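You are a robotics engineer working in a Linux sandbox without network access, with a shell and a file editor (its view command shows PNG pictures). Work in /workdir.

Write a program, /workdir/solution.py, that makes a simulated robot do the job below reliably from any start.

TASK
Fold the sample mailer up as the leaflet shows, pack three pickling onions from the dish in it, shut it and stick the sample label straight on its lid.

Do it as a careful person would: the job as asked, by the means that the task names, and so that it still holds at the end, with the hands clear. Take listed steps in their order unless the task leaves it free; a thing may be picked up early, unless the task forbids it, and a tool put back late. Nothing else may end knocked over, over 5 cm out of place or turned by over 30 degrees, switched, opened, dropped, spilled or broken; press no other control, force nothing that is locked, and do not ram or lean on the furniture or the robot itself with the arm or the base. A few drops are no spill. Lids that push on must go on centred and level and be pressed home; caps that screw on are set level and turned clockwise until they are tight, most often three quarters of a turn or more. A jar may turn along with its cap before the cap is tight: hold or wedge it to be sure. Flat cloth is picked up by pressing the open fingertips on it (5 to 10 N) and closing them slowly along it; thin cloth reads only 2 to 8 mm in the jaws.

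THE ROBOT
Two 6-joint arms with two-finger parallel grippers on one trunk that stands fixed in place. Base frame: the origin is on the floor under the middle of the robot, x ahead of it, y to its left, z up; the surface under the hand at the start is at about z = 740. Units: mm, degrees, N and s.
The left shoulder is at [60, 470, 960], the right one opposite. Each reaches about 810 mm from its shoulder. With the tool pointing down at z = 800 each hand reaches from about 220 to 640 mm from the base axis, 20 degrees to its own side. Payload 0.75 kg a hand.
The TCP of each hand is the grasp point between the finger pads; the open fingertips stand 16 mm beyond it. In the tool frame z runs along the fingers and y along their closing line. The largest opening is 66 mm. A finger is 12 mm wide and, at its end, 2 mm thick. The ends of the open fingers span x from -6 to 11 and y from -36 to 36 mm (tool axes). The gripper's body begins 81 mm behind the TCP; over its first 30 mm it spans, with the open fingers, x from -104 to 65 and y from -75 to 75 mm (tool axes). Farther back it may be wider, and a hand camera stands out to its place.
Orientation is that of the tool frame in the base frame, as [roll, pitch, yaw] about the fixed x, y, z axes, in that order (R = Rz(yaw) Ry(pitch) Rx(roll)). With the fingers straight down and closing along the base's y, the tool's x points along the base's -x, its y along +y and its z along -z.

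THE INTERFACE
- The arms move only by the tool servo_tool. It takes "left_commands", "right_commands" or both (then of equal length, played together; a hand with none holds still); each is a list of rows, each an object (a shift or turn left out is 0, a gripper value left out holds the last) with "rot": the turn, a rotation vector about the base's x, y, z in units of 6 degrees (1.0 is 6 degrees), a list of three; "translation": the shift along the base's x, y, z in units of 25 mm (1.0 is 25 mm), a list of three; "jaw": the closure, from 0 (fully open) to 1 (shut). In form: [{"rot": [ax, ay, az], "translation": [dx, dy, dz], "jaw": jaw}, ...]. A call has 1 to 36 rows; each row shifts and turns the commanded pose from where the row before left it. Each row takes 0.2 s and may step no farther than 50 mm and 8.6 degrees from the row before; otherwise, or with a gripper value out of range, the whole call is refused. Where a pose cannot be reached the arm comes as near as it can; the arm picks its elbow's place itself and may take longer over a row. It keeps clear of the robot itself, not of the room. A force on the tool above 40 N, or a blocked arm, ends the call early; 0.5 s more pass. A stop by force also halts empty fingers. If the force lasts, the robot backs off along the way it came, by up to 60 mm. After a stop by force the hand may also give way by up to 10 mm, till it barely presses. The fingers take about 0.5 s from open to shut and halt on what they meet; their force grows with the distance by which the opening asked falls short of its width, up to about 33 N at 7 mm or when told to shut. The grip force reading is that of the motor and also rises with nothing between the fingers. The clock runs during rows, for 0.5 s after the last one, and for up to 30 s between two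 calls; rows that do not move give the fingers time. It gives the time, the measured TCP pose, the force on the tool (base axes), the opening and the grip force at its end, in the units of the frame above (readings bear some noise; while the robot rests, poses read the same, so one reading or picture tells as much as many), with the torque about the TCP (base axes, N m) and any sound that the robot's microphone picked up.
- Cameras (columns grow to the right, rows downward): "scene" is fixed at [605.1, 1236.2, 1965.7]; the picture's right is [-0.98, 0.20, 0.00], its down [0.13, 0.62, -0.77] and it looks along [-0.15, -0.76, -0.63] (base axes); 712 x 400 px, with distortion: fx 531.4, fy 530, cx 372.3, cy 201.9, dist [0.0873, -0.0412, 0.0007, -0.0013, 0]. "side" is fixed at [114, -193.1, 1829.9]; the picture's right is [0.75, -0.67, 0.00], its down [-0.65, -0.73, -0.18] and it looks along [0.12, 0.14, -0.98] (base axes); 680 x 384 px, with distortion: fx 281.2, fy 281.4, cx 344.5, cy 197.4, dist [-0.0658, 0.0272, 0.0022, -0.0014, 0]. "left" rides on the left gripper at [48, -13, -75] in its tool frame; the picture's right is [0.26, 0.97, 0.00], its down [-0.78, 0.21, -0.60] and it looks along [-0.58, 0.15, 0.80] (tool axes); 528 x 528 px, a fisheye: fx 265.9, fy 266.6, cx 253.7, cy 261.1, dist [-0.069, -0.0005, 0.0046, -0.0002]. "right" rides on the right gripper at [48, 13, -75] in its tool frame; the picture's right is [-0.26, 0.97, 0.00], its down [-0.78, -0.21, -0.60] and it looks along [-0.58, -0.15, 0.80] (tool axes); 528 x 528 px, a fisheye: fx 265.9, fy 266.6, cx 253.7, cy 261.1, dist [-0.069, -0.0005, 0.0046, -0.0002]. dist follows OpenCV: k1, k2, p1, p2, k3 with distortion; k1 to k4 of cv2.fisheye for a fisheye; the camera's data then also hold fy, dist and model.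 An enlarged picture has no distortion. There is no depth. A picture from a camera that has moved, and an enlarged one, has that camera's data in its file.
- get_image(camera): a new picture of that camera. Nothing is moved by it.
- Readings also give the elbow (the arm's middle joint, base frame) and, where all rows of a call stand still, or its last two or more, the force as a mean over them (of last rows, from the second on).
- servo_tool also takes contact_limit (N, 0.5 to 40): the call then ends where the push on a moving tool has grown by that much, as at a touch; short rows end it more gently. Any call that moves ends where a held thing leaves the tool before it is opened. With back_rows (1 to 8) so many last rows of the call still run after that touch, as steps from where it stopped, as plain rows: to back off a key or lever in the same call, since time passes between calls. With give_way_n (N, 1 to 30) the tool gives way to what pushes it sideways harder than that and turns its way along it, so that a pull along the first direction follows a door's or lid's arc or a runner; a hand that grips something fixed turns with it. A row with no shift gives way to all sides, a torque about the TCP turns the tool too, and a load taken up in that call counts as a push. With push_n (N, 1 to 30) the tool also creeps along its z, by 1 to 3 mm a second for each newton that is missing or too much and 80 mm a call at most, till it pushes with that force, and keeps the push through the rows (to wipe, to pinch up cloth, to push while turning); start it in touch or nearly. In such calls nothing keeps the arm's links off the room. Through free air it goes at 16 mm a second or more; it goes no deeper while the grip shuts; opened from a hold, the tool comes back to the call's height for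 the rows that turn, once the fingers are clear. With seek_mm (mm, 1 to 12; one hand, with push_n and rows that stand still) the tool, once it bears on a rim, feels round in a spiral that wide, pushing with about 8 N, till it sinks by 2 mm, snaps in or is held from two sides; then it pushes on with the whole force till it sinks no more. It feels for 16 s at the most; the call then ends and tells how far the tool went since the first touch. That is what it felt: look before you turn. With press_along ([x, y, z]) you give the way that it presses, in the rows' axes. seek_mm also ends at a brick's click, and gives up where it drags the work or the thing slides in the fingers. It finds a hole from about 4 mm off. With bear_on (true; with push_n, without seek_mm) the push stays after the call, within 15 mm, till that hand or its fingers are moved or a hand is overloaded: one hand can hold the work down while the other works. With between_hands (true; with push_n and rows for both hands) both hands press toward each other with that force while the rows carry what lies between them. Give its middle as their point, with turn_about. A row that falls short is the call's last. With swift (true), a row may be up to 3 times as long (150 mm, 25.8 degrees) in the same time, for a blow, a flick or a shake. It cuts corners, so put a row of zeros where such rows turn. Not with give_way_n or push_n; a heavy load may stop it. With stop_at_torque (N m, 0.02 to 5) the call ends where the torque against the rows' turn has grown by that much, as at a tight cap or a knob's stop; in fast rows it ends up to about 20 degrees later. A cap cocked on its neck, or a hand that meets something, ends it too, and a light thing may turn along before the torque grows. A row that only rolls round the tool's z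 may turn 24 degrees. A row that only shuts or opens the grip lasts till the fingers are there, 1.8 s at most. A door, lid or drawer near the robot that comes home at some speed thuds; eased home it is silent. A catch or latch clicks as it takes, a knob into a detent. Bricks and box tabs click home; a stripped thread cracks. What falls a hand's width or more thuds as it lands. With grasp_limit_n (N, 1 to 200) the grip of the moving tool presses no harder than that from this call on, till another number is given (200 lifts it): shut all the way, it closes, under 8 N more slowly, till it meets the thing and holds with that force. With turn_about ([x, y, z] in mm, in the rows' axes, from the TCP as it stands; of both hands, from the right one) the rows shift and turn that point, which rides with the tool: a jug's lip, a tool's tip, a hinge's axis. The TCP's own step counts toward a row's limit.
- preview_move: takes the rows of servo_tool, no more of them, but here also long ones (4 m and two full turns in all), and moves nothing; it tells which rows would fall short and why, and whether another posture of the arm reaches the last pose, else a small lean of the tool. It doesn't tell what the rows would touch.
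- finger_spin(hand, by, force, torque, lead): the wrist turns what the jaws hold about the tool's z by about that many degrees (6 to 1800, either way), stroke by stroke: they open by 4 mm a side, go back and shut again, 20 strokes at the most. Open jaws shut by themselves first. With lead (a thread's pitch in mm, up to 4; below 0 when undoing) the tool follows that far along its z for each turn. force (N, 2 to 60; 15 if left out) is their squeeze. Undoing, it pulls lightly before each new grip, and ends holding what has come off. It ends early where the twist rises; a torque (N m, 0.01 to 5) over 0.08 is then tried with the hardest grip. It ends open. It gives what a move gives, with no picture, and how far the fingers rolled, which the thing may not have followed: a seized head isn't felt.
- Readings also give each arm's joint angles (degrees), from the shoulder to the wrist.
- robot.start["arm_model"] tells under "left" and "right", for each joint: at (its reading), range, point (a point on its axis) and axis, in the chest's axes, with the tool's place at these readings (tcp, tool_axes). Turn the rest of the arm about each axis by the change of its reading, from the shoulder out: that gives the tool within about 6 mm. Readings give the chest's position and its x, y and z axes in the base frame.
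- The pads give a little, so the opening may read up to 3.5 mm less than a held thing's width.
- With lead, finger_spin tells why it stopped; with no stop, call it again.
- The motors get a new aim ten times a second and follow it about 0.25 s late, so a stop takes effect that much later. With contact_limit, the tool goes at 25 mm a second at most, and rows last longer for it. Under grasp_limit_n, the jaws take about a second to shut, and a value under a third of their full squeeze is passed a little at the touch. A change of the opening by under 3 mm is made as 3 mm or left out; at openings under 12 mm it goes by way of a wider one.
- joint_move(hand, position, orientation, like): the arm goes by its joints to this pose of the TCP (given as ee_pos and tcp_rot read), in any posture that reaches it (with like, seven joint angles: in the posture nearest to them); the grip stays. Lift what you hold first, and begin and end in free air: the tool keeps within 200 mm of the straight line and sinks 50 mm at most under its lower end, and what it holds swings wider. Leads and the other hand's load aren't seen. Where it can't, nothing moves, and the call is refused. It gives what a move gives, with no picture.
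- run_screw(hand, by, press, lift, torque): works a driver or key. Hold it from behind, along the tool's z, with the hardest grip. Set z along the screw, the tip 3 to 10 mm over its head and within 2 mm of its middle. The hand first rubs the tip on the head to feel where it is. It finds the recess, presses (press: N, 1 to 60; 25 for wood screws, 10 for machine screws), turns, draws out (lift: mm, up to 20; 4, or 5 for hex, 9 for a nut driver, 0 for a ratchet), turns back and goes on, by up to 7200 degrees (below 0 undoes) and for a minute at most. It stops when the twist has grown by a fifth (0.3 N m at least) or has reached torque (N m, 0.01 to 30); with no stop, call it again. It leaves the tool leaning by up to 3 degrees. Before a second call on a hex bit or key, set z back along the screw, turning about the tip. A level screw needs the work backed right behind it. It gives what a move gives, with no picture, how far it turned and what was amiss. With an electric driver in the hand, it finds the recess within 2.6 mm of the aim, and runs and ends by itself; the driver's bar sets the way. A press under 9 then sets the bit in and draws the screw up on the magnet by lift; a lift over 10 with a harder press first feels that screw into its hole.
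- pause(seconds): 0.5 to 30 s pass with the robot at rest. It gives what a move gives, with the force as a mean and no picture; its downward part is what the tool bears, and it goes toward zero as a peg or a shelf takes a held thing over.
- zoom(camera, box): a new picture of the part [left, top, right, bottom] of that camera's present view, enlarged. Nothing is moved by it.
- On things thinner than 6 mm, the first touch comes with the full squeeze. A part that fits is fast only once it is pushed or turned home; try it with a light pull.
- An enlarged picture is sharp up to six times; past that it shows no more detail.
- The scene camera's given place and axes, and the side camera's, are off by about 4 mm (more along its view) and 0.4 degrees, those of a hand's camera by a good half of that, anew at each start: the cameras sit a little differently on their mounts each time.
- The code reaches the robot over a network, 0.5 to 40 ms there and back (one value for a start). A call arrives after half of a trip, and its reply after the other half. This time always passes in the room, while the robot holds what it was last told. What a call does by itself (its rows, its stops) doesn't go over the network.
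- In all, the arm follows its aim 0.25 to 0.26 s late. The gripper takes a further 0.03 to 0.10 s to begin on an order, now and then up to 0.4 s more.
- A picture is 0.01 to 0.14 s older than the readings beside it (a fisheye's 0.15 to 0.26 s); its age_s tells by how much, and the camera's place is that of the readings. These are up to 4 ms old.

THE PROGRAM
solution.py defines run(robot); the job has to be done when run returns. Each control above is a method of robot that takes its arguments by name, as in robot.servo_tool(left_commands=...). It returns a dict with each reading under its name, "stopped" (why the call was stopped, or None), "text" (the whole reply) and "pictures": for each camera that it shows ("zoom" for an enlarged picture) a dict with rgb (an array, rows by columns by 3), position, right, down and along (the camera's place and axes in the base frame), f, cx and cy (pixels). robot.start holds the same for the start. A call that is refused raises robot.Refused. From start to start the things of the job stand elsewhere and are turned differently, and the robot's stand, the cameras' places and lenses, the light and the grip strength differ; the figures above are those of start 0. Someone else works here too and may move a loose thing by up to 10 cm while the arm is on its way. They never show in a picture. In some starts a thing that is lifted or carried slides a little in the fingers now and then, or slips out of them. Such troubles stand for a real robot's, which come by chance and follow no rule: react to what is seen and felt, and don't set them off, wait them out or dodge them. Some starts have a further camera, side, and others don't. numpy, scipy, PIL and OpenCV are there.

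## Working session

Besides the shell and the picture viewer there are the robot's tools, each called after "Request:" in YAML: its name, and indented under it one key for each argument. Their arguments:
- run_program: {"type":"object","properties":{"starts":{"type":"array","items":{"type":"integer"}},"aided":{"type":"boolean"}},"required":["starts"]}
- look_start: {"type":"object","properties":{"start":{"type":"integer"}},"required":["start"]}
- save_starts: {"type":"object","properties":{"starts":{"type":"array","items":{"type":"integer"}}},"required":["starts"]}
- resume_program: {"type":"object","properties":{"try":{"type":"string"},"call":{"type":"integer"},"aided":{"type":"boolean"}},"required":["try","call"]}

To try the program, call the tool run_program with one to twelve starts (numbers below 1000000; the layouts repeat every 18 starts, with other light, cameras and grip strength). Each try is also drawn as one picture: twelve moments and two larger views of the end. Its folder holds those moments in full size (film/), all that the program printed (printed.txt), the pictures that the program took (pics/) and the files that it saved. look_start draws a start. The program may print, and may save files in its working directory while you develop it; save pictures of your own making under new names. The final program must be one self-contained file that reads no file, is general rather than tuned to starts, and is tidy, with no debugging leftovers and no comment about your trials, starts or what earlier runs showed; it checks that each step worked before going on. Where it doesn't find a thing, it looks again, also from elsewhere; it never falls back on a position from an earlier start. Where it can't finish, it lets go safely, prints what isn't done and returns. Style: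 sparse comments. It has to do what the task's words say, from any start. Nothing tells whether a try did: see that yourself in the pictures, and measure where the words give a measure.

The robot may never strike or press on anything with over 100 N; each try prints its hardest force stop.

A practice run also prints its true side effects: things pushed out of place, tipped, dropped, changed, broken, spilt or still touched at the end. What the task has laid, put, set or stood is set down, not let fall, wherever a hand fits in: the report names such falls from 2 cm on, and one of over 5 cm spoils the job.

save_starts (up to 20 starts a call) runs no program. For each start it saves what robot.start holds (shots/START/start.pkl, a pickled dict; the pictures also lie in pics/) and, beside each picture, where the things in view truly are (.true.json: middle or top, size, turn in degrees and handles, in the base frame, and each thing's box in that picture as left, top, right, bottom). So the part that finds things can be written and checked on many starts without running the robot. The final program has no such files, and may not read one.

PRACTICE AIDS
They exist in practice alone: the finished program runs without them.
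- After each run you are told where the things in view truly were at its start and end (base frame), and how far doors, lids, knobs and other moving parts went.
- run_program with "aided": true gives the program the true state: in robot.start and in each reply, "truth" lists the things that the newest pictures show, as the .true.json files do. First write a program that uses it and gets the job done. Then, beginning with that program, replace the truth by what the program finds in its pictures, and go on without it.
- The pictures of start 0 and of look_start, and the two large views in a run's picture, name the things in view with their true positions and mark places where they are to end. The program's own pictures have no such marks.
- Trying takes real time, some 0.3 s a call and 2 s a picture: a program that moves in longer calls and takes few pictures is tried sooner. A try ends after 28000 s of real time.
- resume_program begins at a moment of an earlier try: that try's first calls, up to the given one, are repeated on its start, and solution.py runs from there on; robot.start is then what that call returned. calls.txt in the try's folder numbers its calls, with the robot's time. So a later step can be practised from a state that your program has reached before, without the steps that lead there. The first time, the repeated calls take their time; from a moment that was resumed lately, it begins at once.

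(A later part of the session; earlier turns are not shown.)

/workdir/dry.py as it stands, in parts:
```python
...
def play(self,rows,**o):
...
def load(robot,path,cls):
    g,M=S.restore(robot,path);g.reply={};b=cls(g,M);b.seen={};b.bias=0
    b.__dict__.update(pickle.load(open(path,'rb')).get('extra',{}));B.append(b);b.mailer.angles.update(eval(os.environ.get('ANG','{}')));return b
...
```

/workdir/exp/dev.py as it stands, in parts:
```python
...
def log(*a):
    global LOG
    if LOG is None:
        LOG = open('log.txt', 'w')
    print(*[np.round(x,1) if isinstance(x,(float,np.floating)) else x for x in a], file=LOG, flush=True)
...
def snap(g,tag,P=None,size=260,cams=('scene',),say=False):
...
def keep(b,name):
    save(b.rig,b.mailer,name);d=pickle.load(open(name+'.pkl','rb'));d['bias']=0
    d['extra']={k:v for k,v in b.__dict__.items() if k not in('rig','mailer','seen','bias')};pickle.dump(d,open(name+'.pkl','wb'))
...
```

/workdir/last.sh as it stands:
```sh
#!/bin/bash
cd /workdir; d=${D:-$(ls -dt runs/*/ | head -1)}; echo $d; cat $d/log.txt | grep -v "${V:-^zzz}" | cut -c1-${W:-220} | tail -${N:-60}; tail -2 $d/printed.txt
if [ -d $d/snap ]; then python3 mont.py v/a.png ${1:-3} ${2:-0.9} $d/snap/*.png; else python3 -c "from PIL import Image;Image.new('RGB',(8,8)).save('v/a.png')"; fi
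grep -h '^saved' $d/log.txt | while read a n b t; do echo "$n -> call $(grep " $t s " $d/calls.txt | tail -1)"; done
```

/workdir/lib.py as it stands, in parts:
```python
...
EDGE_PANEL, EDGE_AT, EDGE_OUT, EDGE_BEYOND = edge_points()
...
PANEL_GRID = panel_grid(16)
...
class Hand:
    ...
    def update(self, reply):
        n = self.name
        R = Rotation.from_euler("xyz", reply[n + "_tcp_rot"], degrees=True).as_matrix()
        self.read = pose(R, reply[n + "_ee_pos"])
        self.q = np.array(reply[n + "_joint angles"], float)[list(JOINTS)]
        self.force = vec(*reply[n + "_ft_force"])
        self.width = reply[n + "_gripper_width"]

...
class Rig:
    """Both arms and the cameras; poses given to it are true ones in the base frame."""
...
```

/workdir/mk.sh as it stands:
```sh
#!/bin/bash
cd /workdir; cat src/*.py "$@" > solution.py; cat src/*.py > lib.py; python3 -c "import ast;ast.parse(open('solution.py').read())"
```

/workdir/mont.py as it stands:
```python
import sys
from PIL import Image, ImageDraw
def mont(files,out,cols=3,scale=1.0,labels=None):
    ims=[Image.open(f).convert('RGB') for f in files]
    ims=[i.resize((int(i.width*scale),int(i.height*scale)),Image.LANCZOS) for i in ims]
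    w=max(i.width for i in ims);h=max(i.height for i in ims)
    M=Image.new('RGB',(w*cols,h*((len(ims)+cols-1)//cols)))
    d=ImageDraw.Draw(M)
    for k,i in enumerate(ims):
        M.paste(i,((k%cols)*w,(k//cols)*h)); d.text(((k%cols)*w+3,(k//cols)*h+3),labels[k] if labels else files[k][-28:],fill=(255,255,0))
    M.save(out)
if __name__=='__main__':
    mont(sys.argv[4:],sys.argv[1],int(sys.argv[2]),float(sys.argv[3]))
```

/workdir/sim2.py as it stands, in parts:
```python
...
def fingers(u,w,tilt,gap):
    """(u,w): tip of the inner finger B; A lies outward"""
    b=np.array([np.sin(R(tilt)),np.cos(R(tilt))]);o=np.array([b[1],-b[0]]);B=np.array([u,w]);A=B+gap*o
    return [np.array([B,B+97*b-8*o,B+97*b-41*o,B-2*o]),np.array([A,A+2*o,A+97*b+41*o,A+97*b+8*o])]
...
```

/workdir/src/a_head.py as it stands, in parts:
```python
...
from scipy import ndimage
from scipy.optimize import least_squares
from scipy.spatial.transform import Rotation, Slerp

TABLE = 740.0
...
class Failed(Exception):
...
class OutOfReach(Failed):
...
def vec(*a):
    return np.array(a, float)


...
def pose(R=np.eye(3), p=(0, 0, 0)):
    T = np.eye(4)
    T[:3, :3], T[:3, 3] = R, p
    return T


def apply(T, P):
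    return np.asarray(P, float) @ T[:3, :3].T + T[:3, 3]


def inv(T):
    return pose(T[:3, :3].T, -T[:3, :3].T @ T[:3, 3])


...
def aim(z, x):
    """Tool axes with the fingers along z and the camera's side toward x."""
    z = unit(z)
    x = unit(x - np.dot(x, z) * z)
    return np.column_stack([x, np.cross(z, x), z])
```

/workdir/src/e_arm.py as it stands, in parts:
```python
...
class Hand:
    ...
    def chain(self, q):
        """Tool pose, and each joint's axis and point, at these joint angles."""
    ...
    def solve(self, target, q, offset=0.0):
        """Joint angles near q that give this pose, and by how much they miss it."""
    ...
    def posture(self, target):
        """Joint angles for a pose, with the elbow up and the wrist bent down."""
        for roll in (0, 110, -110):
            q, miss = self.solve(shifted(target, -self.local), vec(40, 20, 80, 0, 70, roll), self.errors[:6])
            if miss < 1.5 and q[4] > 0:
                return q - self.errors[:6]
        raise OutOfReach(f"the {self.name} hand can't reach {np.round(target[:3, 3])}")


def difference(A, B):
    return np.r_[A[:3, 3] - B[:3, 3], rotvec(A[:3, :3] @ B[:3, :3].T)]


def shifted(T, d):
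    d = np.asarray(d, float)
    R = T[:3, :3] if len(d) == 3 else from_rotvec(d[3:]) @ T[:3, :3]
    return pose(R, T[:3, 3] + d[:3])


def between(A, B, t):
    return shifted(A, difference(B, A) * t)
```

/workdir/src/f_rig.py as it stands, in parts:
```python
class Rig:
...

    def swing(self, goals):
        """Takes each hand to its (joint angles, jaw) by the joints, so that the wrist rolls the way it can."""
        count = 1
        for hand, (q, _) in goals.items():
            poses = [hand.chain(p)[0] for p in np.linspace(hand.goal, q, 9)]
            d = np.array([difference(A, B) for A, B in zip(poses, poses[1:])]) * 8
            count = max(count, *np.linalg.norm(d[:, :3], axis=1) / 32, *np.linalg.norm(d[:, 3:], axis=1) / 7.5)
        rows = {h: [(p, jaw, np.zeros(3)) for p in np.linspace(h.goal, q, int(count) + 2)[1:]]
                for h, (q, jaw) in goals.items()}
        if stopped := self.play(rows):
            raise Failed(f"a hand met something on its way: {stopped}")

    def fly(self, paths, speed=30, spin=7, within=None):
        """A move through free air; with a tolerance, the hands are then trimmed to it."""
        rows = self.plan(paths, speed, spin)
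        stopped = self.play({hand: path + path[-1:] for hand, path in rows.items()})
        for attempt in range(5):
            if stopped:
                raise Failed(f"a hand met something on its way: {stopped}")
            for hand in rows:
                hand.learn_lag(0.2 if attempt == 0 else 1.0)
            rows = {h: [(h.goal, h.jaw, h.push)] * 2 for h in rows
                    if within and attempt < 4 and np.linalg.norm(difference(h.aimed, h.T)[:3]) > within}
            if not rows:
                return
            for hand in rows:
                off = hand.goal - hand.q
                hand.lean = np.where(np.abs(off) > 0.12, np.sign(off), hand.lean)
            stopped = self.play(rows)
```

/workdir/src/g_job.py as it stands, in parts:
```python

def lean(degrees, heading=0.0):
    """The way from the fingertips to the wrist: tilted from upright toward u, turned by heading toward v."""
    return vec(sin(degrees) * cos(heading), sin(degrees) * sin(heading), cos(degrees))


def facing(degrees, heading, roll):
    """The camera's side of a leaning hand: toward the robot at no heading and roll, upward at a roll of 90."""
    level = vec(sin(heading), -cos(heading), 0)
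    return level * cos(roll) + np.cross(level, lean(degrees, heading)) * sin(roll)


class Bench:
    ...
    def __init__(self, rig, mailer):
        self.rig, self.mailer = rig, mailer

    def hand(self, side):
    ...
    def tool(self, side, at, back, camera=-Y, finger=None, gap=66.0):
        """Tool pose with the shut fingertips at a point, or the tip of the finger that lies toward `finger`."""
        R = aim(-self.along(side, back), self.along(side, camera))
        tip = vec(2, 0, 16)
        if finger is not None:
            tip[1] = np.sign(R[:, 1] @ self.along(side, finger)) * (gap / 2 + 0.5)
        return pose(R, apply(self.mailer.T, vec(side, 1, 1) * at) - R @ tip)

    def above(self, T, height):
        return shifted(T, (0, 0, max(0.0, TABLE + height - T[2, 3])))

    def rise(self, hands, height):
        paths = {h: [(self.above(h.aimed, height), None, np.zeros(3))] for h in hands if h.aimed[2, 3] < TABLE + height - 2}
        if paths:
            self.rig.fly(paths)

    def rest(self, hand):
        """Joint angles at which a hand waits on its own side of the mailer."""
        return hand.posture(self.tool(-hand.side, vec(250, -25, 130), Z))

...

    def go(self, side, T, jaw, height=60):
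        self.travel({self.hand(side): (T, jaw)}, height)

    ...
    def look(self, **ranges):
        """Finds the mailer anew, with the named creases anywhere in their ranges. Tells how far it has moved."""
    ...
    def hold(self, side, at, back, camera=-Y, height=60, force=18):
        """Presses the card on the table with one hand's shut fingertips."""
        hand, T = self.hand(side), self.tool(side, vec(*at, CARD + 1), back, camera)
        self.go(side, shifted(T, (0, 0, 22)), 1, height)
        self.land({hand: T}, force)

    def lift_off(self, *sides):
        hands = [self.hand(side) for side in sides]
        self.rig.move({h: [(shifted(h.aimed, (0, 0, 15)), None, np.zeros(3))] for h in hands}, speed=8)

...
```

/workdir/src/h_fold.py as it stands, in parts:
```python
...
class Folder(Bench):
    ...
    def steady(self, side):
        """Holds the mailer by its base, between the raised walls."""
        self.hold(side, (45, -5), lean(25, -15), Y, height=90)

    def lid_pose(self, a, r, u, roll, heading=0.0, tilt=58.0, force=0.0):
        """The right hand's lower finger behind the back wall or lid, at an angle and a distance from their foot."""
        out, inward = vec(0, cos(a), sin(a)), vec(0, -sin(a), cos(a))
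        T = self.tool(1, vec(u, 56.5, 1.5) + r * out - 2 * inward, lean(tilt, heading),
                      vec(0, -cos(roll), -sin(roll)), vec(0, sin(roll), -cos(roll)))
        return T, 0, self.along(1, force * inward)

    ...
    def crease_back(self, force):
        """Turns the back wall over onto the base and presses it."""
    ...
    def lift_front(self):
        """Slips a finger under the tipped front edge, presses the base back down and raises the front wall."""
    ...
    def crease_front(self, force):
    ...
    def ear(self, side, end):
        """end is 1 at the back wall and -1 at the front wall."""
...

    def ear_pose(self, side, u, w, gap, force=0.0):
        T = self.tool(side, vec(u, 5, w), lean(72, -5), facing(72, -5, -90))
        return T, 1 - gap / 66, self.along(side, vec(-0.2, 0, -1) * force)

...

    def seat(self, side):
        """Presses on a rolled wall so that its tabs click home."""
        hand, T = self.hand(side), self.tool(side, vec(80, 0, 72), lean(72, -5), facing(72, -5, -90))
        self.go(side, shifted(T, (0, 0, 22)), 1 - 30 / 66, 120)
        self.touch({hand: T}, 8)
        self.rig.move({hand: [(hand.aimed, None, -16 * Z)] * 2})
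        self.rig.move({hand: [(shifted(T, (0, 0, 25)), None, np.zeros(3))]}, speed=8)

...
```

```bash
cd /workdir && cat exp/dev.py exp/e26.py clr.py dry.py
```

```text
import pickle, os
LOG = None
def log(*a):
    global LOG
    if LOG is None:
        LOG = open('log.txt', 'w')
    print(*[np.round(x,1) if isinstance(x,(float,np.floating)) else x for x in a], file=LOG, flush=True)
np.set_printoptions(precision=1, suppress=True, linewidth=200)
TRUE_NAMES = {'front wall':'front','back wall':'back','lid':'lid','tuck flap':'tuck'}
for _s,_S in (('left','L'),('right','R')):
    for _a,_b in (('outer wall','outer'),('wall top','top'),('inner wall','inner'),('front ear','frontear'),('back ear','backear'),('lid wing','wing')):
        TRUE_NAMES[_s+' '+_a]=_b+_S
def truth(reply):
    out={}
    for t in reply.get('truth',[]):
        if t['name']=='sample mailer': out['at']=(*t['centre'],t['yaw'],t['tilt'])
        elif 'now' in t: out[TRUE_NAMES[t['name'][14:]]]=t['now']
    return out
def snap(g,tag,P=None,size=260,cams=('scene',),say=False):
    from PIL import Image
    out={}
    for cam in cams:
        if cam in ('left','right'):
            r=g.robot.get_image(camera=cam);im=r['pictures'][cam]['rgb']
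        else:
            v=View(g.views[cam]);c=v.project(P);s=size*v.f[0]/np.linalg.norm(P-v.T[:3,3])
            h,w=v.rgb.shape[:2]
            box=[max(0,c[0]-s*.7),max(0,c[1]-s*.5),min(w,c[0]+s*.7),min(h,c[1]+s*.5)]
            r=g.robot.zoom(camera=cam,box=[int(b) for b in box]);im=r['pictures']['zoom']['rgb']
        im=np.ascontiguousarray(im);cv2.putText(im,tag,(5,18),0,.6,(255,255,0),1,cv2.LINE_AA)
        snap.n=getattr(snap,'n',0)+1
        os.makedirs('snap',exist_ok=True);Image.fromarray(im).save(f'snap/{snap.n:03d}_{tag}_{cam}.png')
        out.update(truth(r))
    if say: log('  ',tag,out)
    return out
def save(g,M,name):
    r=g.robot;g.robot=None
    def flat(o): return {k:v for k,v in o.__dict__.items()}
    pickle.dump(dict(views=g.views,M=flat(M),src={k:flat(v) for k,v in g.sources.items()}),open(name+'.pkl','wb'))
    g.robot=r;log('saved',name,'t',g.reply['time'])
def restore(robot,path):
    d=pickle.load(open(path,'rb'))
    g=Rig.__new__(Rig);g.robot=robot;g.views=d['views'];g.sources={}
    for k,v in d['src'].items():
        c=Hand if k in('left','right') else FixedCamera
        o=c.__new__(c);o.__dict__.update(v);g.sources[k]=o
    g.left,g.right=g.sources['left'],g.sources['right'];g.hands=(g.left,g.right)
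    M=Mailer(0,0,0);M.__dict__.update(d['M']);g.fixed={n:View(p) for n,p in g.views.items() if n not in('left','right')}
    g.wait()
    return g,M
TIP=vec(2,0,17)
def tipat(M,p,z,x,tip=TIP):
    R=aim(vec(*z),vec(*x));return M.T@pose(R,vec(*p)-R@tip)
def tip(M,h,tip=TIP): return apply(inv(M.T)@h.T,tip)
def mf(M,h): return M.T[:3,:3].T@h.force
def follow(g,M,T0):
    """dev: shift M by the true change of place since T0 (truth 'at')"""
    a=truth(g.reply).get('at')
    if a is None: return T0
    M.place=M.place+vec(a[0]-T0[0],a[1]-T0[1],a[3]-T0[3]);return a
BODY={'rail':((-25,-77,-112),(25,77,-82)),'cam':((40,-32,-100),(65,32,-75)),'lump':((-104,-27,-150),(-30,27,-105)),'wrist':((-35,-35,-235),(35,35,-112))}
def _pts(lo,hi):
    g=np.stack(np.meshgrid(*[np.linspace(a,b,max(2,int((b-a)/12)+1)) for a,b in zip(lo,hi)],indexing='ij'),-1).reshape(-1,3)
    return g[np.any((g==lo)|(g==hi),1)]
BPTS=np.vstack([_pts(*b) for b in BODY.values()])
def bdist(T,P):
    q=apply(inv(T),P);best=(1e9,'',0)
    for n,(lo,hi) in BODY.items():
        d=np.maximum(lo-q,q-hi);d=np.linalg.norm(np.maximum(d,0),axis=1)+np.minimum(d.max(1),0)
        if d.min()<best[0]: best=(d.min(),n,d.argmin())
    return best
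def clearance(b,limit=12):
    g=b.rig;out=[];M=b.mailer.copy();M.angles.update({k:v for k,v in getattr(b,'seen',{}).items() if k!='at'})
    F=M.frames()[EDGE_PANEL];E=np.einsum('kij,kj->ki',F[:,:3,:3],EDGE_AT)+F[:,:3,3]
    for h in g.hands:
        P=apply(h.T,BPTS);n=h.name[0]
        d=np.maximum(P[:,0]-175,np.maximum(P[:,2]-850,805-P[:,2])).min()
        if d<limit: out.append(f'{n}:platform {d:.0f}')
        if P[:,2].min()-TABLE<limit: out.append(f'{n}:table {P[:,2].min()-TABLE:.0f}')
        d,part,k=bdist(h.T,E)
        if d<limit: out.append(f'{n}:{part}-{list(PANELS)[EDGE_PANEL[k]]} {d:.0f}')
    d=bdist(g.left.T,apply(g.right.T,BPTS))
    if d[0]<40: out.append(f'hands {d[0]:.0f}')
    return ' '.join(out)
def rep(b,tag,*names,pic=None,cams=('scene',),size=330):
    """dev: log truth; pic -> snapshot"""
    if not hasattr(b,'seen'): b.seen={}
    b.seen.update(truth(b.rig.reply))
    if 'side' in b.rig.views and names and getattr(b,'fresh',0): b.seen.update(truth(b.rig.robot.get_image(camera='side')))
    if pic is not None: b.seen.update(snap(b.rig,tag,apply(b.mailer.T,pic),size,cams))
    log(tag,' '.join(f'{n}={b.seen.get(n,np.nan):.0f}' for n in names),'at',[int(a) for a in b.seen.get('at',[])],clearance(b))
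def sync(b):
    """dev: place the model by the truth"""
    for c in ('scene','side'):
        if c in b.rig.views: b.seen.update(truth(b.rig.robot.get_image(camera=c)))
    a=b.seen['at'];b.mailer.place=vec(a[0],a[1],a[3])+b.bias
    b.mailer.angles.update({k:v for k,v in b.seen.items() if k!='at'})
def load(robot,path,cls):
    g,M=restore(robot,path);b=cls(g,M);b.seen={}
    d=pickle.load(open(path,'rb'))
    b.bias=d.get('bias',0);b.__dict__.update(d.get('extra',{}))
    return b
def keep(b,name):
    save(b.rig,b.mailer,name);d=pickle.load(open(name+'.pkl','rb'));d['bias']=0
    d['extra']={k:v for k,v in b.__dict__.items() if k not in('rig','mailer','seen','bias')};pickle.dump(d,open(name+'.pkl','wb'))
def where(b,h,tag,T=None,pic=None):
    T=h.aimed if T is None else T
    t=truth(b.rig.reply);at=t.pop('at',[])
    log('   ',tag,'err',b.mailer.T[:3,:3].T@(h.T-T)[:3,3],'w',h.width,'g',b.rig.reply.get(h.name+'_grasp_force'),[int(a) for a in at],' '.join(f'{k}={v:.0f}' for k,v in t.items() if abs(v)>1.5 and k[:3] in('inn','top','out','win')))
    if getattr(b,'pics',0): snap(b.rig,tag,h.T[:3,3],90,b.pics)
def ears(b):
    r=b.rig.robot.get_image(camera='side' if 'side' in b.rig.views else 'scene')
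    log('   ears',{t['name'][14:-4]:(t['centre'][2]-740,t['now']) for t in r['truth'] if t['name'].endswith(' ear')})
def close_up(b,cam,P,half,tag):
    from PIL import Image
    g=b.rig;s=g.shot(cam);P=apply(b.mailer.T,P);c=s.project(P);r=half*s.f[0]/np.linalg.norm(P-s.T[:3,3])
    rr=g.robot.zoom(camera=cam,box=[int(max(0,c[0]-r)),int(max(0,c[1]-r)),int(min(527,c[0]+r)),int(min(527,c[1]+r))]);im=np.ascontiguousarray(rr['pictures']['zoom']['rgb'])
    cv2.putText(im,tag,(5,18),0,.6,(255,255,0),1,cv2.LINE_AA);snap.n=getattr(snap,'n',0)+1
    os.makedirs('snap',exist_ok=True);Image.fromarray(im).save(f'snap/{snap.n:03d}_{tag}_{cam}.png')
def sounds(g): return [l for l in g.reply['text'].split('\n') if 'sound' in l.lower() or 'click' in l]
def heard(r):
    if r.get('heard'): log('HEARD',r['heard'])

FRESH={}
def seen(r):
    FRESH.update(truth(r));return r
def looked(b,shots,names):
    M=b.mailer;t=dict(FRESH);FRESH.clear();a=t.get('at');looked.n=getattr(looked,'n',0)+1
    if not hasattr(b,'seen'): b.seen={}
    b.seen.update(t)
    import traceback;st=[f.name for f in traceback.extract_stack() if f.filename.endswith('solution.py')]
    off=[f'{k}={M.angles[k]:.0f}/{t.get(k,np.nan):.0f}'+(f'~{M.doubt[k]:.0f}' if k in names else '') for k in M.angles if k in names or abs(M.angles[k]-t.get(k,M.angles[k]))>5]
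    log(f'look{looked.n}',st[-3],M.place.round().astype(int),'err',M.place-vec(a[0],a[1],a[3]) if a else '?','sup %.0f'%M.support,*off)
    os.makedirs('looks',exist_ok=True)
    pickle.dump(dict(M=M.__dict__,t=t,shots=[{k:(cv2.imencode('.png',v)[1] if k=='rgb' else v) for k,v in s.__dict__.items() if k in('rgb','T','f','c','k','fisheye','start','pivot','basis','sigma','error','given','state')}|{'src':[n for n,v in b.rig.sources.items() if v is s.source][0]} for s in shots],src={k:v.__dict__ for k,v in b.rig.sources.items()}),open(f'looks/{looked.n}.pkl','wb'))

def run(robot):
    b=load(robot,'/workdir/runs/090_start7/s5.pkl',Folder);g=b.rig;L,R=g.hands
    b.lift_front();b.hold(-1,(165,10),lean(20),height=100);b.look()
    for f in (7,10):
        if b.mailer.angles['back']<85: b.crease_back(f)
    for f in (8,11):
        if b.mailer.angles['front']<85: b.crease_front(f)
    b.lift_off(-1);b.park(-1,1);b.look();keep(b,'s6')
    b.steady(1);b.ear(-1,-1);b.ear(-1,1);keep(b,'s7')
from lib import *
np.set_printoptions(precision=1,suppress=True,linewidth=200)
BODY={'rail':((-25,-77,-112),(25,77,-82)),'cam':((40,-25,-100),(65,25,-75)),'lump':((-104,-27,-150),(-30,27,-105)),'wrist':((-35,-35,-235),(35,35,-112))}
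def boxes(gap):
    B=dict(BODY)
    for k,z in enumerate(range(6,-80,-11)):
        d=16-z+5;hx=min(29,7+d*.27)
        for s in (1,-1):
            a,b=gap/2+d*.06,gap/2+2+d*.38
            B[f'f{k}{"+-"[s<0]}']=((2-hx,min(s*a,s*b),z-11),(2+hx,max(s*a,s*b),z))
    return list(B),np.array([b[0] for b in B.values()],float),np.array([b[1] for b in B.values()],float)
def _pts(lo,hi,step=14):
    g=np.stack(np.meshgrid(*[np.linspace(a,b,max(2,int((b-a)/step)+1)) for a,b in zip(lo,hi)],indexing='ij'),-1).reshape(-1,3)
    return g[np.any((g==lo)|(g==hi),1)]
_c={}
def body(gap):
    gap=round(gap)
    if gap not in _c:
        n,lo,hi=boxes(gap);_c[gap]=(n,lo,hi,np.vstack([_pts(a,b) for a,b in zip(lo,hi)]),np.vstack([_pts(a,b) for a,b in zip(lo[:4],hi[:4])]))
    return _c[gap]
G=np.mgrid[-240:240:12,-125:295:12,0:1].reshape(3,-1).T.astype(float)
PP={n:np.vstack([G[in_outline(n,G)],EDGE_AT[EDGE_PANEL==k][::2]]) for k,n in enumerate(PANELS)}
def cloud(states,skip=()):
    P=[];N=[]
    for a in states:
        a={k+s if k+s in PANELS else k:v for k,v in a.items() for s in 'LR'}
        for n,F in panel_frames(a).items():
            if n in skip: continue
            p=apply(F,PP[n]);p=p[p[:,2]>4]
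            P.append(p);N+= [n]*len(p)
    return np.vstack(P),N
def dist(T,gap,P,first=0,last=99):
    n,lo,hi,_,_=body(gap)
    if not len(P): return 999,'',0
    q=apply(inv(T),P)[:,None];d=np.maximum(lo[first:last]-q,q-hi[first:last]);d=np.linalg.norm(np.maximum(d,0),axis=2)+np.minimum(d.max(2),0)
    i,j=np.unravel_index(d.argmin(),d.shape);return d[i,j],n[first+j],i
def clear(T,gap,C,x0,other=None,fingers=True,room=265):
    """T in the mailer frame (yaw -90). list of (clearance, what)"""
    A=apply(T,body(gap)[3]);Bd=apply(T,body(gap)[4]);out=[]
    d,p,i=dist(T,gap,C[0],0,99 if fingers else 4)
    if len(C[0]): out.append((d-1.5,p+'-'+C[1][i]))
    out.append((np.maximum(A[:,1]+x0-175,np.maximum(A[:,2]-110,65-A[:,2])).min(),'platform'))
    out.append((Bd[:,2].min()-3,'table'))
    out.append((np.maximum(room-A[:,0],A[:,2]-78).min(),'feeder'))
    out.append((np.maximum(A[:,0]+275,A[:,2]-48).min(),'onions'))
    if other: out.append((dist(other[0],other[1],A)[0]-10,'hands'))
    return sorted(out)
class _R: left=right=None
B0=Bench(_R(),Mailer(0,0,0))
def tool(*a,**k): return shifted(B0.tool(*a,**k),(0,0,-TABLE))
def cam(tilt,heading,roll):
    """camera side: roll 0 = toward the robot when heading is 0, 90 = up/inward"""
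    b=lean(tilt,heading);h=vec(sin(heading),-cos(heading),0);return h*cos(roll)+np.cross(h,b)*sin(roll)
def show(c,n=3): return ' '.join(f'{w}:{d:.0f}' for d,w in c[:n])
def search(f,x,lo,hi,n=500,seed=0):
    r=np.random.default_rng(seed);x=np.array(x,float);lo=np.array(lo,float);hi=np.array(hi,float);best=f(x)
    for k in range(n):
        y=np.clip(x+r.normal(size=len(x))*(hi-lo)*(0.3 if k<n/3 else 0.05)*(r.random(len(x))<.6),lo,hi);v=f(y)
        if v>best: best,x=v,y
    return x,best
"""kinematic dry run of solution.py: catches reach errors and logs clearances"""
import sys,os,traceback,pickle,numpy as np
sys.path.insert(0,'/workdir');import clr
os.makedirs('/tmp/dry',exist_ok=True);os.chdir('/tmp/dry')
import solution as S
S.LOG=sys.stdout;LIM=float(os.environ.get('LIM',6));B=[];LAST={}
def play(self,rows,**o):
    b=B[0];M=b.mailer;C=clr.cloud([M.angles]);C=(S.apply(M.T,C[0]),C[1]);worst={};notes=[]
    def note(k,d): worst[k]=min(worst.get(k,999),d)
    for h,p in rows.items():
        Q=np.array([h.goal]+[r[0] for r in p]);d=np.abs(np.diff(Q,axis=0)).max()
        if d>22 or np.abs(Q[:,4]).min()<14: notes.append(f'{h.name} step {d:.0f} q6 {np.abs(Q[:,4]).min():.0f}')
        if np.abs(Q[:,5]).max()>165: notes.append(f'{h.name} q7 {np.abs(Q[:,5]).max():.0f}')
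    n=len(next(iter(rows.values())))
    for k in sorted(set(list(range(0,n,2))+[n-1])):
        for h,p in rows.items(): h.goal,h.jaw,h.push=p[k];h.q=h.goal.copy();h.read=h.chain(h.q)[0];h.width=66*(1-h.jaw)
        for h in self.hands:
            T=h.T;c=h.name[0]+':';A=S.apply(T,clr.body(h.width)[3]);Bd=S.apply(T,clr.body(h.width)[4])
            d,part,i=clr.dist(T,h.width,C[0],0,4)
            if part: note(c+part+'-'+C[1][i],d-1.5)
            d,part,i=clr.dist(T,h.width,C[0],4)
            if part: note(c+'fing-'+C[1][i],d-1.5)
            note(c+'platform',np.maximum(A[:,0]-175,np.maximum(A[:,2]-850,805-A[:,2])).min());note(c+'table',Bd[:,2].min()-743)
            U=S.apply(S.inv(M.T),A);note(c+'feeder',np.maximum(290-U[:,0],U[:,2]-78).min());note(c+'onions',np.hypot(np.maximum(U[:,0]+302,0),U[:,2]-24).min()-23)
        note('hands',clr.dist(self.left.T,self.left.width,A[::2])[0]-15)
    bad=[f'{k} {d:.0f}' for k,d in worst.items() if d<min(LIM,LAST.get(k,99)-2)]+notes;LAST.clear();LAST.update(worst)
    if bad:
        st=[f for f in traceback.extract_stack() if f.filename.endswith('solution.py')]
        print('  !','>'.join(f.name for f in st[1:] if f.name not in('fly','move')),st[min(1,len(st)-1)].lineno,', '.join(bad))
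S.Bench.look=lambda b,**k:b.mailer.angles.update({n:v for n,v in eval(os.environ.get("SYNC","{}")).items() if n in k}) or 0
S.Rig.play=play;S.Rig.wait=lambda *a:None;S.Hand.learn_lag=lambda *a:None
S.Bench.touch=lambda self,goals,force:(self.rig.move({h:[T] for h,T in goals.items()}),[0]*len(goals))[1]
S.log=lambda *a:None;S.snap=lambda *a,**k:{};S.truth=lambda r:{};S.sync=lambda b:b.mailer.angles.update(eval(os.environ.get("SYNC","{}")));S.keep=lambda *a:None;S.ears=S.where=S.rep=lambda *a,**k:None
def load(robot,path,cls):
    g,M=S.restore(robot,path);g.reply={};b=cls(g,M);b.seen={};b.bias=0
    b.__dict__.update(pickle.load(open(path,'rb')).get('extra',{}));B.append(b);b.mailer.angles.update(eval(os.environ.get('ANG','{}')));return b
S.load=load;S.DRY=True
try: S.run(None)
except Exception as e:
    tb=traceback.extract_tb(sys.exc_info()[2]);print('FAIL',repr(e));[print('  ',f.lineno,f.line[:110]) for f in tb[1:4]+tb[-1:]]
```

View /workdir/start0/pics/000_scene.png

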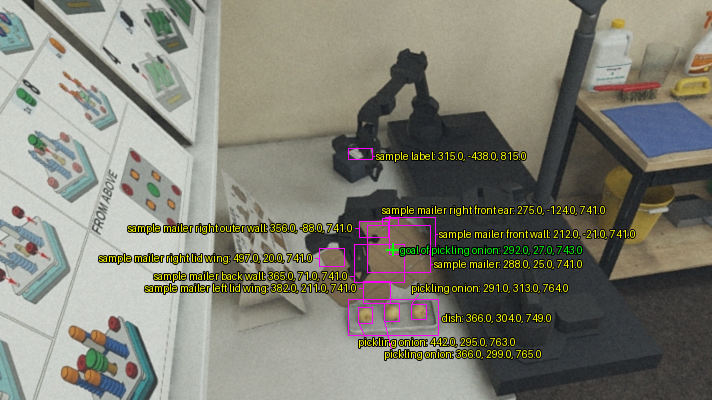

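```bash
cd /workdir && python3 - <<'E'
import re
s=open('src/f_rig.py').read()
a=s.index('    def swing(self, goals):');b=s.index('    def fly(self')
s=s[:a]+'''    def swing(self, hand, postures, jaw):
        """Takes a hand through these joint angles, so that the wrist rolls the way it can."""
        rows = [(q, jaw, np.zeros(3)) for a, b in zip([hand.goal] + postures, postures)
                for q in np.linspace(a, b, hand.rows_between(a, b) + 1)[1:]]
        if stopped := self.play({hand: rows}):
            raise Failed(f"a hand met something on its way: {stopped}")

'''+s[b:]
open('src/f_rig.py','w').write(s)

s=open('src/e_arm.py').read()
s=s.replace('''        raise OutOfReach(f"the {self.name} hand can't reach {np.round(target[:3, 3])}")

''','''        raise OutOfReach(f"the {self.name} hand can't reach {np.round(target[:3, 3])}")

    def rows_between(self, a, b):
        poses = [self.chain(q)[0] for q in np.linspace(a, b, 7)]
        d = np.array([difference(A, B) for A, B in zip(poses, poses[1:])]) * 6
        return int(max(*np.linalg.norm(d[:, :3], axis=1) / 32, *np.linalg.norm(d[:, 3:], axis=1) / 7.5)) + 1

    def route(self, end, jaw, things):
        """Postures by way of which the gripper gets to `end` well clear of these points."""
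        def room(q):
            return clearance(self.chain(q + self.errors[:6])[0], min(jaw, self.jaw), things)

        nodes = [self.goal, end]
        stops = [self.posture(pose(aim(-Z, -X), vec(1, self.side, 1) * at))[:3]
                 for at in ((330, 260, 900), (290, 150, 900), (330, 330, 980), (300, 60, 960), (420, 300, 900))]
        for q in nodes[:2]:
            T = self.chain(q)[0]
            aside = [self.solve(shifted(T, d), q) for d in (45 * Z, 100 * Z, -60 * T[:3, 2], 70 * self.side * Y)]
            nodes += [p for p, miss in aside if miss < 1.5] + [np.r_[stop, q[3:]] for stop in stops]
        need = [min(25, room(q) - 2) for q in nodes[:2]] + [25] * len(nodes)
        cost = np.array([[3 + np.abs((a - b) * (1, 1, 1, 0.5, 0.5, 0.5)).max() for b in nodes] for a in nodes])
        checked = set()
        while True:
            towards, path = dijkstra(cost, indices=1, return_predecessors=True)[1], [0]
            while path[-1] != 1:
                path.append(towards[path[-1]])
            legs = {(min(leg), max(leg)) for leg in zip(path, path[1:])} - checked
            if not legs:
                return [nodes[k] for k in path[1:]]
            for i, j in legs:
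                least = min(room(q) for q in np.linspace(nodes[i], nodes[j], 2 * self.rows_between(nodes[i], nodes[j]) + 1))
                cost[i, j] = cost[j, i] = cost[i, j] + 3 * max(0, min(need[i], need[j]) - least) ** 2 + 1e4 * (least <= 0)
            checked |= legs


def hull(jaw):
    """The gripper as boxes in its tool frame: rail, camera, motor, wrist and three parts of the fingers."""
    half = 33 * (1 - jaw)
    return np.array([[(-25, -77, -112), (25, 77, -82)], [(40, -25, -100), (65, 25, -75)],
                     [(-104, -27, -150), (-30, 27, -105)], [(-35, -35, -235), (35, 35, -112)],
                     [(-27, -half - 38, -82), (31, half + 38, -45)], [(-20, -half - 25, -45), (24, half + 25, -15)],
                     [(-12, -half - 13, -15), (16, half + 13, 16)]], float)


def box_points(low, high, step=22):
    axes = [np.linspace(a, b, int((b - a) / step) + 2) for a, b in zip(low, high)]
    grid = np.stack(np.meshgrid(*axes), -1).reshape(-1, 3)
    return grid[np.any((grid == low) | (grid == high), 1)]


def clearance(T, jaw, points):
    """How near a gripper at this pose comes to the points or the table."""
    boxes = hull(jaw)
    q = apply(inv(T), points[np.linalg.norm(points - apply(T, -100 * Z), axis=1) < 200])[:, None]
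    gaps = np.linalg.norm(np.maximum(np.maximum(boxes[:, 0] - q, q - boxes[:, 1]), 0), axis=2)
    return min(gaps.min(initial=50), T[2, 3] + (boxes * T[2, :3]).min(1).sum(1).min() - TABLE)

''')
open('src/e_arm.py','w').write(s)

s=open('src/a_head.py').read()
s=s.replace('from scipy.optimize import least_squares\n','from scipy.optimize import least_squares\nfrom scipy.sparse.csgraph import dijkstra\n')
open('src/a_head.py','w').write(s)

s=open('src/g_job.py').read()
a=s.index('    def rest(self, hand):');b=s.index('    def go(self')
s=s[:a]+'''    def things(self, hand):
        """Points on all that a hand has to keep clear of."""
        frames, other = self.mailer.frames(), self.hand(hand.side)
        card = [apply(F, np.vstack([P, EDGE_AT[EDGE_PANEL == k][::2]])) for k, (F, P) in enumerate(zip(frames, PANEL_GRID))]
        gripper = [apply(other.T, box_points(*box)) for box in hull(other.jaw)]
        return np.vstack(card + gripper + [STAND] + list(self.around.values()))

    def cross(self, hand, T, jaw):
        self.rig.swing(hand, hand.route(hand.posture(T), jaw, self.things(hand)), jaw)

    def park(self, *sides, height=100):
        """Takes hands to their own sides of the mailer, from where their cameras see it."""
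        self.rise([self.hand(side) for side in sides], height)
        for side in sides:
            self.cross(self.hand(side), self.tool(side, vec(250, -25, 130), Z), self.hand(side).jaw)

    def travel(self, goals, height=60, within=1.5):
        """Each hand rises, crosses over at that height or more, and comes down to its (pose, jaw)."""
        self.rise(goals, height)
        for hand, (T, jaw) in goals.items():
            self.cross(hand, self.above(T, height), jaw)
        self.rig.fly({h: [T] for h, (T, _) in goals.items()}, within=within)

'''+s[b:]
s=s.replace('''        self.rig, self.mailer = rig, mailer
''','''        self.rig, self.mailer, self.around = rig, mailer, {}
''')
s=s.replace('''

def lean(degrees''','''

STAND = box_points((110, -560, 805), (175, 560, 850))


def lean(degrees''',1)
open('src/g_job.py','w').write(s)

s=open('src/h_fold.py').read()
a=s.index('    def ear_pose(');b=s.index('    def seat(')
s=s[:a]+s[b:]
s=s.replace('''    def lid_pose(''','''    def pin_strip(self):
        """Holds the mailer by its flat left strip, clear of the walls that fold over the base."""
        self.hold(-1, (189, 8), lean(25, 17), facing(25, 17, 90), height=100)

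    def lid_pose(''')
open('src/h_fold.py','w').write(s)
E
cat > exp/e27.py <<'E'

def run(robot):
    b=load(robot,'/workdir/runs/090_start7/s5.pkl',Folder);g=b.rig;L,R=g.hands
    b.lift_front();b.pin_strip();b.look()
    for f in (6,10):
        if b.mailer.angles['back']<85: b.crease_back(f)
    for f in (8,11):
        if b.mailer.angles['front']<85: b.crease_front(f)
    b.lift_off(-1);b.park(-1,1);b.look();keep(b,'s6')
    b.steady(1);b.ear(-1,-1);b.ear(-1,1);keep(b,'s7')
    b.lift_off(1);b.park(-1,1);b.steady(-1);b.ear(1,-1);b.ear(1,1);b.lift_off(-1);b.park(-1,1);b.look();keep(b,'s8')
E
./mk.sh exp/dev.py exp/e27.py; time SYNC="dict(back=80,front=45)" LIM=4 python3 dry.py | grep -A5 '!\|FAIL'; cat shots/7/pics/000_scene.true.json | python3 -c "
import json,sys
for t in json.load(sys.stdin)['things']:
    if 'mailer ' not in t['name']: print(t)"
```

```text
FAIL TypeError('clearance() takes from 1 to 2 positional arguments but 3 were given')
   1390 b.lift_front();b.pin_strip();b.look()
   1121 release = self.rock(-1, 23)
   1103 self.go(side, at(9), 1, 120)
   643 return clearance(self.chain(q + self.errors[:6])[0], min(jaw, self.jaw), things)
{'name': 'sample mailer', 'centre': [338.0, -23.0, 741.0], 'size': [196.0, 113.0, 3.0], 'yaw': -60.0, 'tilt': 0, 'foot_top_z': [740.0, 743.0], 'box': [289, 216, 380, 275]}
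{'name': 'pickling onion', 'centre': [272.0, 278.0, 764.0], 'size': [40.0, 42.0, 40.0], 'yaw': -90.0, 'tilt': 0, 'foot_top_z': [744.0, 784.0], 'box': [418, 308, 441, 331]}
{'name': 'pickling onion', 'centre': [348.0, 272.0, 765.0], 'size': [48.0, 41.0, 41.0], 'yaw': -90.0, 'tilt': 0, 'foot_top_z': [744.0, 785.0], 'box': [382, 324, 408, 347]}
{'name': 'pickling onion', 'centre': [424.0, 277.0, 763.0], 'size': [38.0, 42.0, 38.0], 'yaw': -90.0, 'tilt': 0, 'foot_top_z': [744.0, 782.0], 'box': [353, 343, 374, 368]}
{'name': 'sample label', 'centre': [338.0, -425.0, 815.0], 'size': [60.0, 90.0, 0.0], 'yaw': -69.0, 'tilt': 0, 'foot_top_z': [814.0, 816.0], 'box': [255, 130, 291, 150]}
{'name': 'dish', 'centre': [348.0, 277.0, 749.0], 'size': [95.0, 245.0, 18.0], 'yaw': -90.0, 'tilt': 0, 'foot_top_z': [740.0, 758.0], 'box': [332, 296, 460, 393]}
real	0m1.003s
user	0m0.:00s
sys	0m0.119s
```

```bash
cd /workdir && sed -i 's/def clearance(b,limit=12)/def near_things(b,limit=12)/; s/,clearance(b))/,near_things(b))/' exp/dev.py && python3 - <<'E'
s=open('/workdir/exp/dev.py').read()
s=s.replace("    b.bias=d.get('bias',0);b.__dict__.update(d.get('extra',{}))\n","    b.bias=d.get('bias',0);b.__dict__.update(d.get('extra',{}))\n    if not b.around: b.around={'dish':box_points((250,250,740),(450,300,786)),'feeder':box_points((290,-500,740),(420,-395,816)),'leaflet':box_points((620,-150,740),(660,150,950))}\n")
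open('/workdir/exp/dev.py','w').write(s)
E
./mk.sh exp/dev.py exp/e27.py; time SYNC="dict(back=80,front=45)" LIM=4 python3 dry.py | grep -A5 '!\|FAIL'
```

```text
  ! lift_front>rock 1121 l:fing-lid -7, l:fing-wingL -7
  ! lift_front 1125 l:fing-lid -7
  ! lift_front 1129 r:fing-front -1
  ! lift_front 1131 r:fing-front -4
  ! crease_back 1090 r:fing-wingR -4, r:fing-back -5
  ! crease_back 1094 r:rail-wingR -15, r:fing-wingR -7
  ! crease_back 1090 r:fing-wingR -4, r:fing-lid -4, r:fing-back -0
  ! crease_back 1094 r:rail-wingR -15, r:fing-wingR -7
  ! crease_front 1144 r:fing-front -2
  ! crease_front 1144 r:fing-front -5
  ! ear 1166 l:fing-frontearL -4
  ! ear 1174 l:fing-frontearL -6
  ! ear 1166 l:fing-backearL 1
  ! ear 1168 l:fing-backearL -2
  ! ear 1174 l:fing-backearL -6
  ! steady>hold>land 1046 l:fing-frontearL -1
  ! ear>go>travel>cross>swing 1165 r:feeder 0
  ! ear 1166 r:fing-frontearR -2, r:feeder -2
  ! ear 1174 r:fing-frontearR -6, r:feeder -6
  ! ear 1166 r:fing-backearR -0
  ! ear 1168 r:fing-backearR -2
  ! ear 1174 r:fing-backearR -6, r:feeder -8
real	0m3.424s
user	0m3.536s
sys	0m0.092s
```

Request:
resume_program:
  try: "090_start7"
  call: 144
  aided: true

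```text
start 7: the program crashed; ended at 245 s after 47 calls; force stops 1, the hardest at 40 N; side effects: ship box left inner is still touched; picture: runs/092_start7/film.png
truly, at the start (base frame, mm): sample mailer middle [338.0, -23.0, 741.0], turned -60.0 degrees; pickling onion middle [272.0, 278.0, 764.0], turned -90.0 degrees; sample mailer inside top [341.0, -21.0, 743.0], turned -60.0 degrees; pickling onion middle [348.0, 272.0, 765.0], turned -90.0 degrees; pickling onion middle [424.0, 277.0, 763.0], turned -90.0 degrees; sample label middle [338.0, -425.0, 815.0], turned -69.0 degrees; sample mailer front wall middle [261.0, -67.0, 741.0], turned to 0.0 degrees (shut 90.0, open 0.0); sample mailer right outer wall middle [403.0, -136.0, 741.0], turned to -0.0 degrees (shut 90.0, open 0.0); sample mailer right front ear middle [322.0, -170.0, 741.0], turned to -0.0 degrees (shut 90.0, open 0.0); dish middle [348.0, 277.0, 749.0], turned -90.0 degrees; sample mailer right wall top middle [421.0, -167.0, 741.0], turned to 0.0 degrees (shut 90.0, open 0.0); sample mailer left back ear middle [353.0, 125.0, 741.0], turned to 0.0 degrees (shut 90.0, open 0.0); sample mailer left lid wing middle [435.0, 162.0, 741.0], turned to 0.0 degrees (shut 90.0, open 0.0); sample mailer back wall middle [415.0, 22.0, 741.0], turned to -0.0 degrees (shut 90.0, open 0.0); sample mailer right back ear middle [473.0, -83.0, 741.0], turned to 0.0 degrees (shut 90.0, open 0.0); sample mailer right inner wall middle [439.0, -198.0, 741.0], turned to 0.0 degrees (shut 90.0, open 0.0)
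truly, at the end (base frame, mm): sample mailer middle [439.0, -43.0, 742.0], turned -73.0 degrees; pickling onion middle [272.0, 278.0, 764.0], turned -90.0 degrees; sample mailer inside top [443.0, -42.0, 743.0], turned -73.0 degrees; pickling onion middle [348.0, 272.0, 765.0], turned -90.0 degrees; pickling onion middle [424.0, 277.0, 763.0], turned -90.0 degrees; sample label middle [338.0, -425.0, 815.0], turned -69.0 degrees; sample mailer left inner wall middle [381.0, 150.0, 741.0], turned to 0.4 degrees (shut 90.0, open 0.0); sample mailer left wall top middle [391.0, 116.0, 741.0], turned to -0.3 degrees (shut 90.0, open 0.0); sample mailer left outer wall middle [402.0, 82.0, 741.0], turned to -0.0 degrees (shut 90.0, open 0.0); sample mailer left back ear middle [475.0, 92.0, 768.0], turned to -5.6 degrees (shut 90.0, open 0.0); sample mailer front wall middle [355.0, -69.0, 747.0], turned to 9.4 degrees (shut 90.0, open 0.0); sample mailer left front ear middle [321.0, 46.0, 747.0], turned to 0.1 degrees (shut 90.0, open 0.0); dish middle [348.0, 277.0, 749.0], turned -90.0 degrees; sample mailer left lid wing middle [515.0, 95.0, 848.0], turned to 0.2 degrees (shut 90.0, open 0.0); sample mailer right front ear middle [391.0, -183.0, 747.0], turned to 0.0 degrees (shut 90.0, open 0.0); sample mailer back wall middle [508.0, -23.0, 770.0], turned to 62.5 degrees (shut 90.0, open 0.0)
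truly, parts that move: sample mailer front wall turns from 90 (shut) to 0 (open) degrees: 0 at the start, 0 to 28.5 on the way, 9.4 at the end; sample mailer right outer wall turns from 90 (shut) to 0 (open) degrees: -0 at the start, -0 to -0 on the way, 0 at the end; sample mailer right front ear turns from 90 (shut) to 0 (open) degrees: -0 at the start, -0 to 0.1 on the way, 0 at the end; sample mailer right wall top turns from 90 (shut) to 0 (open) degrees: 0 at the start, 0 to 0.9 on the way, 0.9 at the end; sample mailer left back ear turns from 90 (shut) to 0 (open) degrees: 0 at the start, -6.1 to 0 on the way, -5.6 at the end; sample mailer left lid wing turns from 90 (shut) to 0 (open) degrees: 0 at the start, 0 to 0.2 on the way, 0.2 at the end; sample mailer back wall turns from 90 (shut) to 0 (open) degrees: -0 at the start, -0 to 68.3 on the way, 62.5 at the end; sample mailer right back ear turns from 90 (shut) to 0 (open) degrees: 0 at the start, -6.1 to 0 on the way, -5.7 at the end
Traceback (most recent call last):
  File "solution.py", line 1393, in run
    if b.mailer.angles['back']<85: b.crease_back(f)
                                   ~~~~~~~~~~~~~^^^
  File "solution.py", line 1086, in crease_back
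    self.go(1, beside(180)[0], 0)
    ~~~~~~~^^^^^^^^^^^^^^^^^^^^^^
  File "solution.py", line 885, in go
    self.travel({self.hand(side): (T, jaw)}, height)
    ~~~~~~~~~~~^^^^^^^^^^^^^^^^^^^^^^^^^^^^^^^^^^^^^
  File "solution.py", line 881, in travel
    self.cross(hand, self.above(T, height), jaw)
    ~~~~~~~~~~^^^^^^^^^^^^^^^^^^^^^^^^^^^^^^^^^^
  File "solution.py", line 869, in cross
    self.rig.swing(hand, hand.route(hand.posture(T), jaw, self.things(hand)), jaw)
                                    ~~~~~~~~~~~~^^^
  File "solution.py", line 633, in posture
    raise OutOfReach(f"the {self.name} hand can't reach {np.round(target[:3, 3])}")
<run_path>.OutOfReach: the right hand can't reach [ 599. -192.  851.]
```

```bash
cd /workdir && V=touch W=170 N=70 ./last.sh
```

```text
runs/092_start7/
under front=0 back=59 at [406, -44, 754, -89, 12] 
STOP stopped in row 6 (left hand): the force on the tool passed its limit a
pressed front=11 back=60 at [418, -49, 742, -83, 0] 
up front=28 back=61 at [441, -42, 751, -73, 10] 
look1 lift_front [442 -45 -73] err [ 3.2 -2.8 -0.3] sup 577 front=9/9~1 back=62/62~0
look2 run [443 -45 -73] err [ 3.7 -1.9 -0.4] sup 557
    raise OutOfReach(f"the {self.name} hand can't reach {np.round(target[:3, 3])}")
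<run_path>.OutOfReach: the right hand can't reach [ 599. -192.  851.]
```

```bash
cd /workdir && cat runs/092_start7/log.txt | cut -c1-200; sed -n 145,175p runs/092_start7/calls.txt | cut -c1-200; grep -h touch runs/090_start7/log.txt runs/091_start7/log.txt | cut -c1-200
```

```text
under front=0 back=59 at [406, -44, 754, -89, 12] 
   touch left [10.6  5.9  4.4  3.6  2.2  2.1] xy [ 7.4 -5.4] [-5.4  7.3 15.1]
STOP stopped in row 6 (left hand): the force on the tool passed its limit a
pressed front=11 back=60 at [418, -49, 742, -83, 0] 
up front=28 back=61 at [441, -42, 751, -73, 10] 
look1 lift_front [442 -45 -73] err [ 3.2 -2.8 -0.3] sup 577 front=9/9~1 back=62/62~0
   touch left [ 6.7  2.1  0.6 -0.8 -1.1] xy [ 1.7 -0.8] [-6.5  5.8  9.6]
look2 run [443 -45 -73] err [ 3.7 -1.9 -0.4] sup 557
145 183.4 s pause
146 184.7 s servo_tool
147 186.8 s servo_tool
148 187.8 s servo_tool
149 191.1 s servo_tool
150 192.5 s servo_tool
151 196.2 s servo_tool
152 197.4 s servo_tool
153 198.3 s servo_tool
154 199.2 s servo_tool
155 200.2 s servo_tool
156 202.5 s servo_tool
157 205.4 s servo_tool
158 211.4 s servo_tool
159 212.6 s servo_tool
160 213.5 s servo_tool
161 214.8 s servo_tool
162 215.7 s servo_tool
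163 216.5 s servo_tool
164 217.2 s servo_tool
165 217.9 s servo_tool
166 218.7 s servo_tool
167 220.7 s servo_tool
168 224.6 s servo_tool
169 227.4 s servo_tool
170 228.3 s servo_tool
171 229.6 s servo_tool
172 229.7 s zoom
173 229.7 s zoom
174 229.8 s get_image
175 229.8 s get_image
   touch right [4.2 1.1 1.1 0.8] xy [-1.1 -0.3] [-8.1 -7.9  7.9]
   touch left [ 6.2  1.1 -0.  -0.2 -0.3] xy [ 0.6 -1.8] [-7.3  9.5 14.8]
   touch left [6.1 1.5 0.9 0.8] xy [ 0.9 -0.2] [-7.2  4.6  5.4]
   touch right [6.8 1.1 1.1 1.1] xy [-1.1 -1.3] [-1.3 -1.6 11.8]
   touch left [6.3 1.4 1.  1. ] xy [ 2.  -2.2] [-3.   4.7  8.1]
   touch left [ 5.7  1.3 -1.1 -1.4 -1.6] xy [ 1.  -0.1] [-4.9  6.4 11.1]
   touch right [ 6.9  0.8 -0.8 -1.6 -1.9] xy [-1.4 -1.6] [-6.9 -7.5 15.9]
   touch left [6.2 2.  0.4 0.2] xy [-1.4  0.2] [-4.7  7.9 11.8]
   touch left [12.6  6.9  6.   4.8  4.2] xy [ 5.9 -4. ] [-3.2  3.2 11.5]
   touch left [ 6.8  1.6 -1.1 -2.9 -4.1 -4.6 -4.7] xy [ 1.4 -3.1] [-1.9  3.6  9.8]
   touch left [11.8  6.5  5.5  4.9] xy [ 4.5 -3.8] [-3.4  3.8 11.1]
   touch left [ 5.   2.3 -0.2 -2.3 -3.8 -5.1 -5.3] xy [ 1.7 -0.7] [-2.9  2.2  8.4]
```

```bash
cd /workdir && cat > exp/e28.py <<'E'

def run(robot):
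    g=Rig(robot) if 0 else None
    class G: pass
    g=G();g.robot=robot;g.views=pickle.load(open('/workdir/runs/090_start7/s5.pkl','rb'))['views']
    r=robot.pause(seconds=0.5);log(r['left_joint angles'],r['left_ee_pos'],r['left_ft_force'])
    snap(g,'hold',vec(400,-20,800),330,('scene','side','left','right'),say=True)
E
./mk.sh exp/dev.py exp/e28.py
```

```text
(no output)
```

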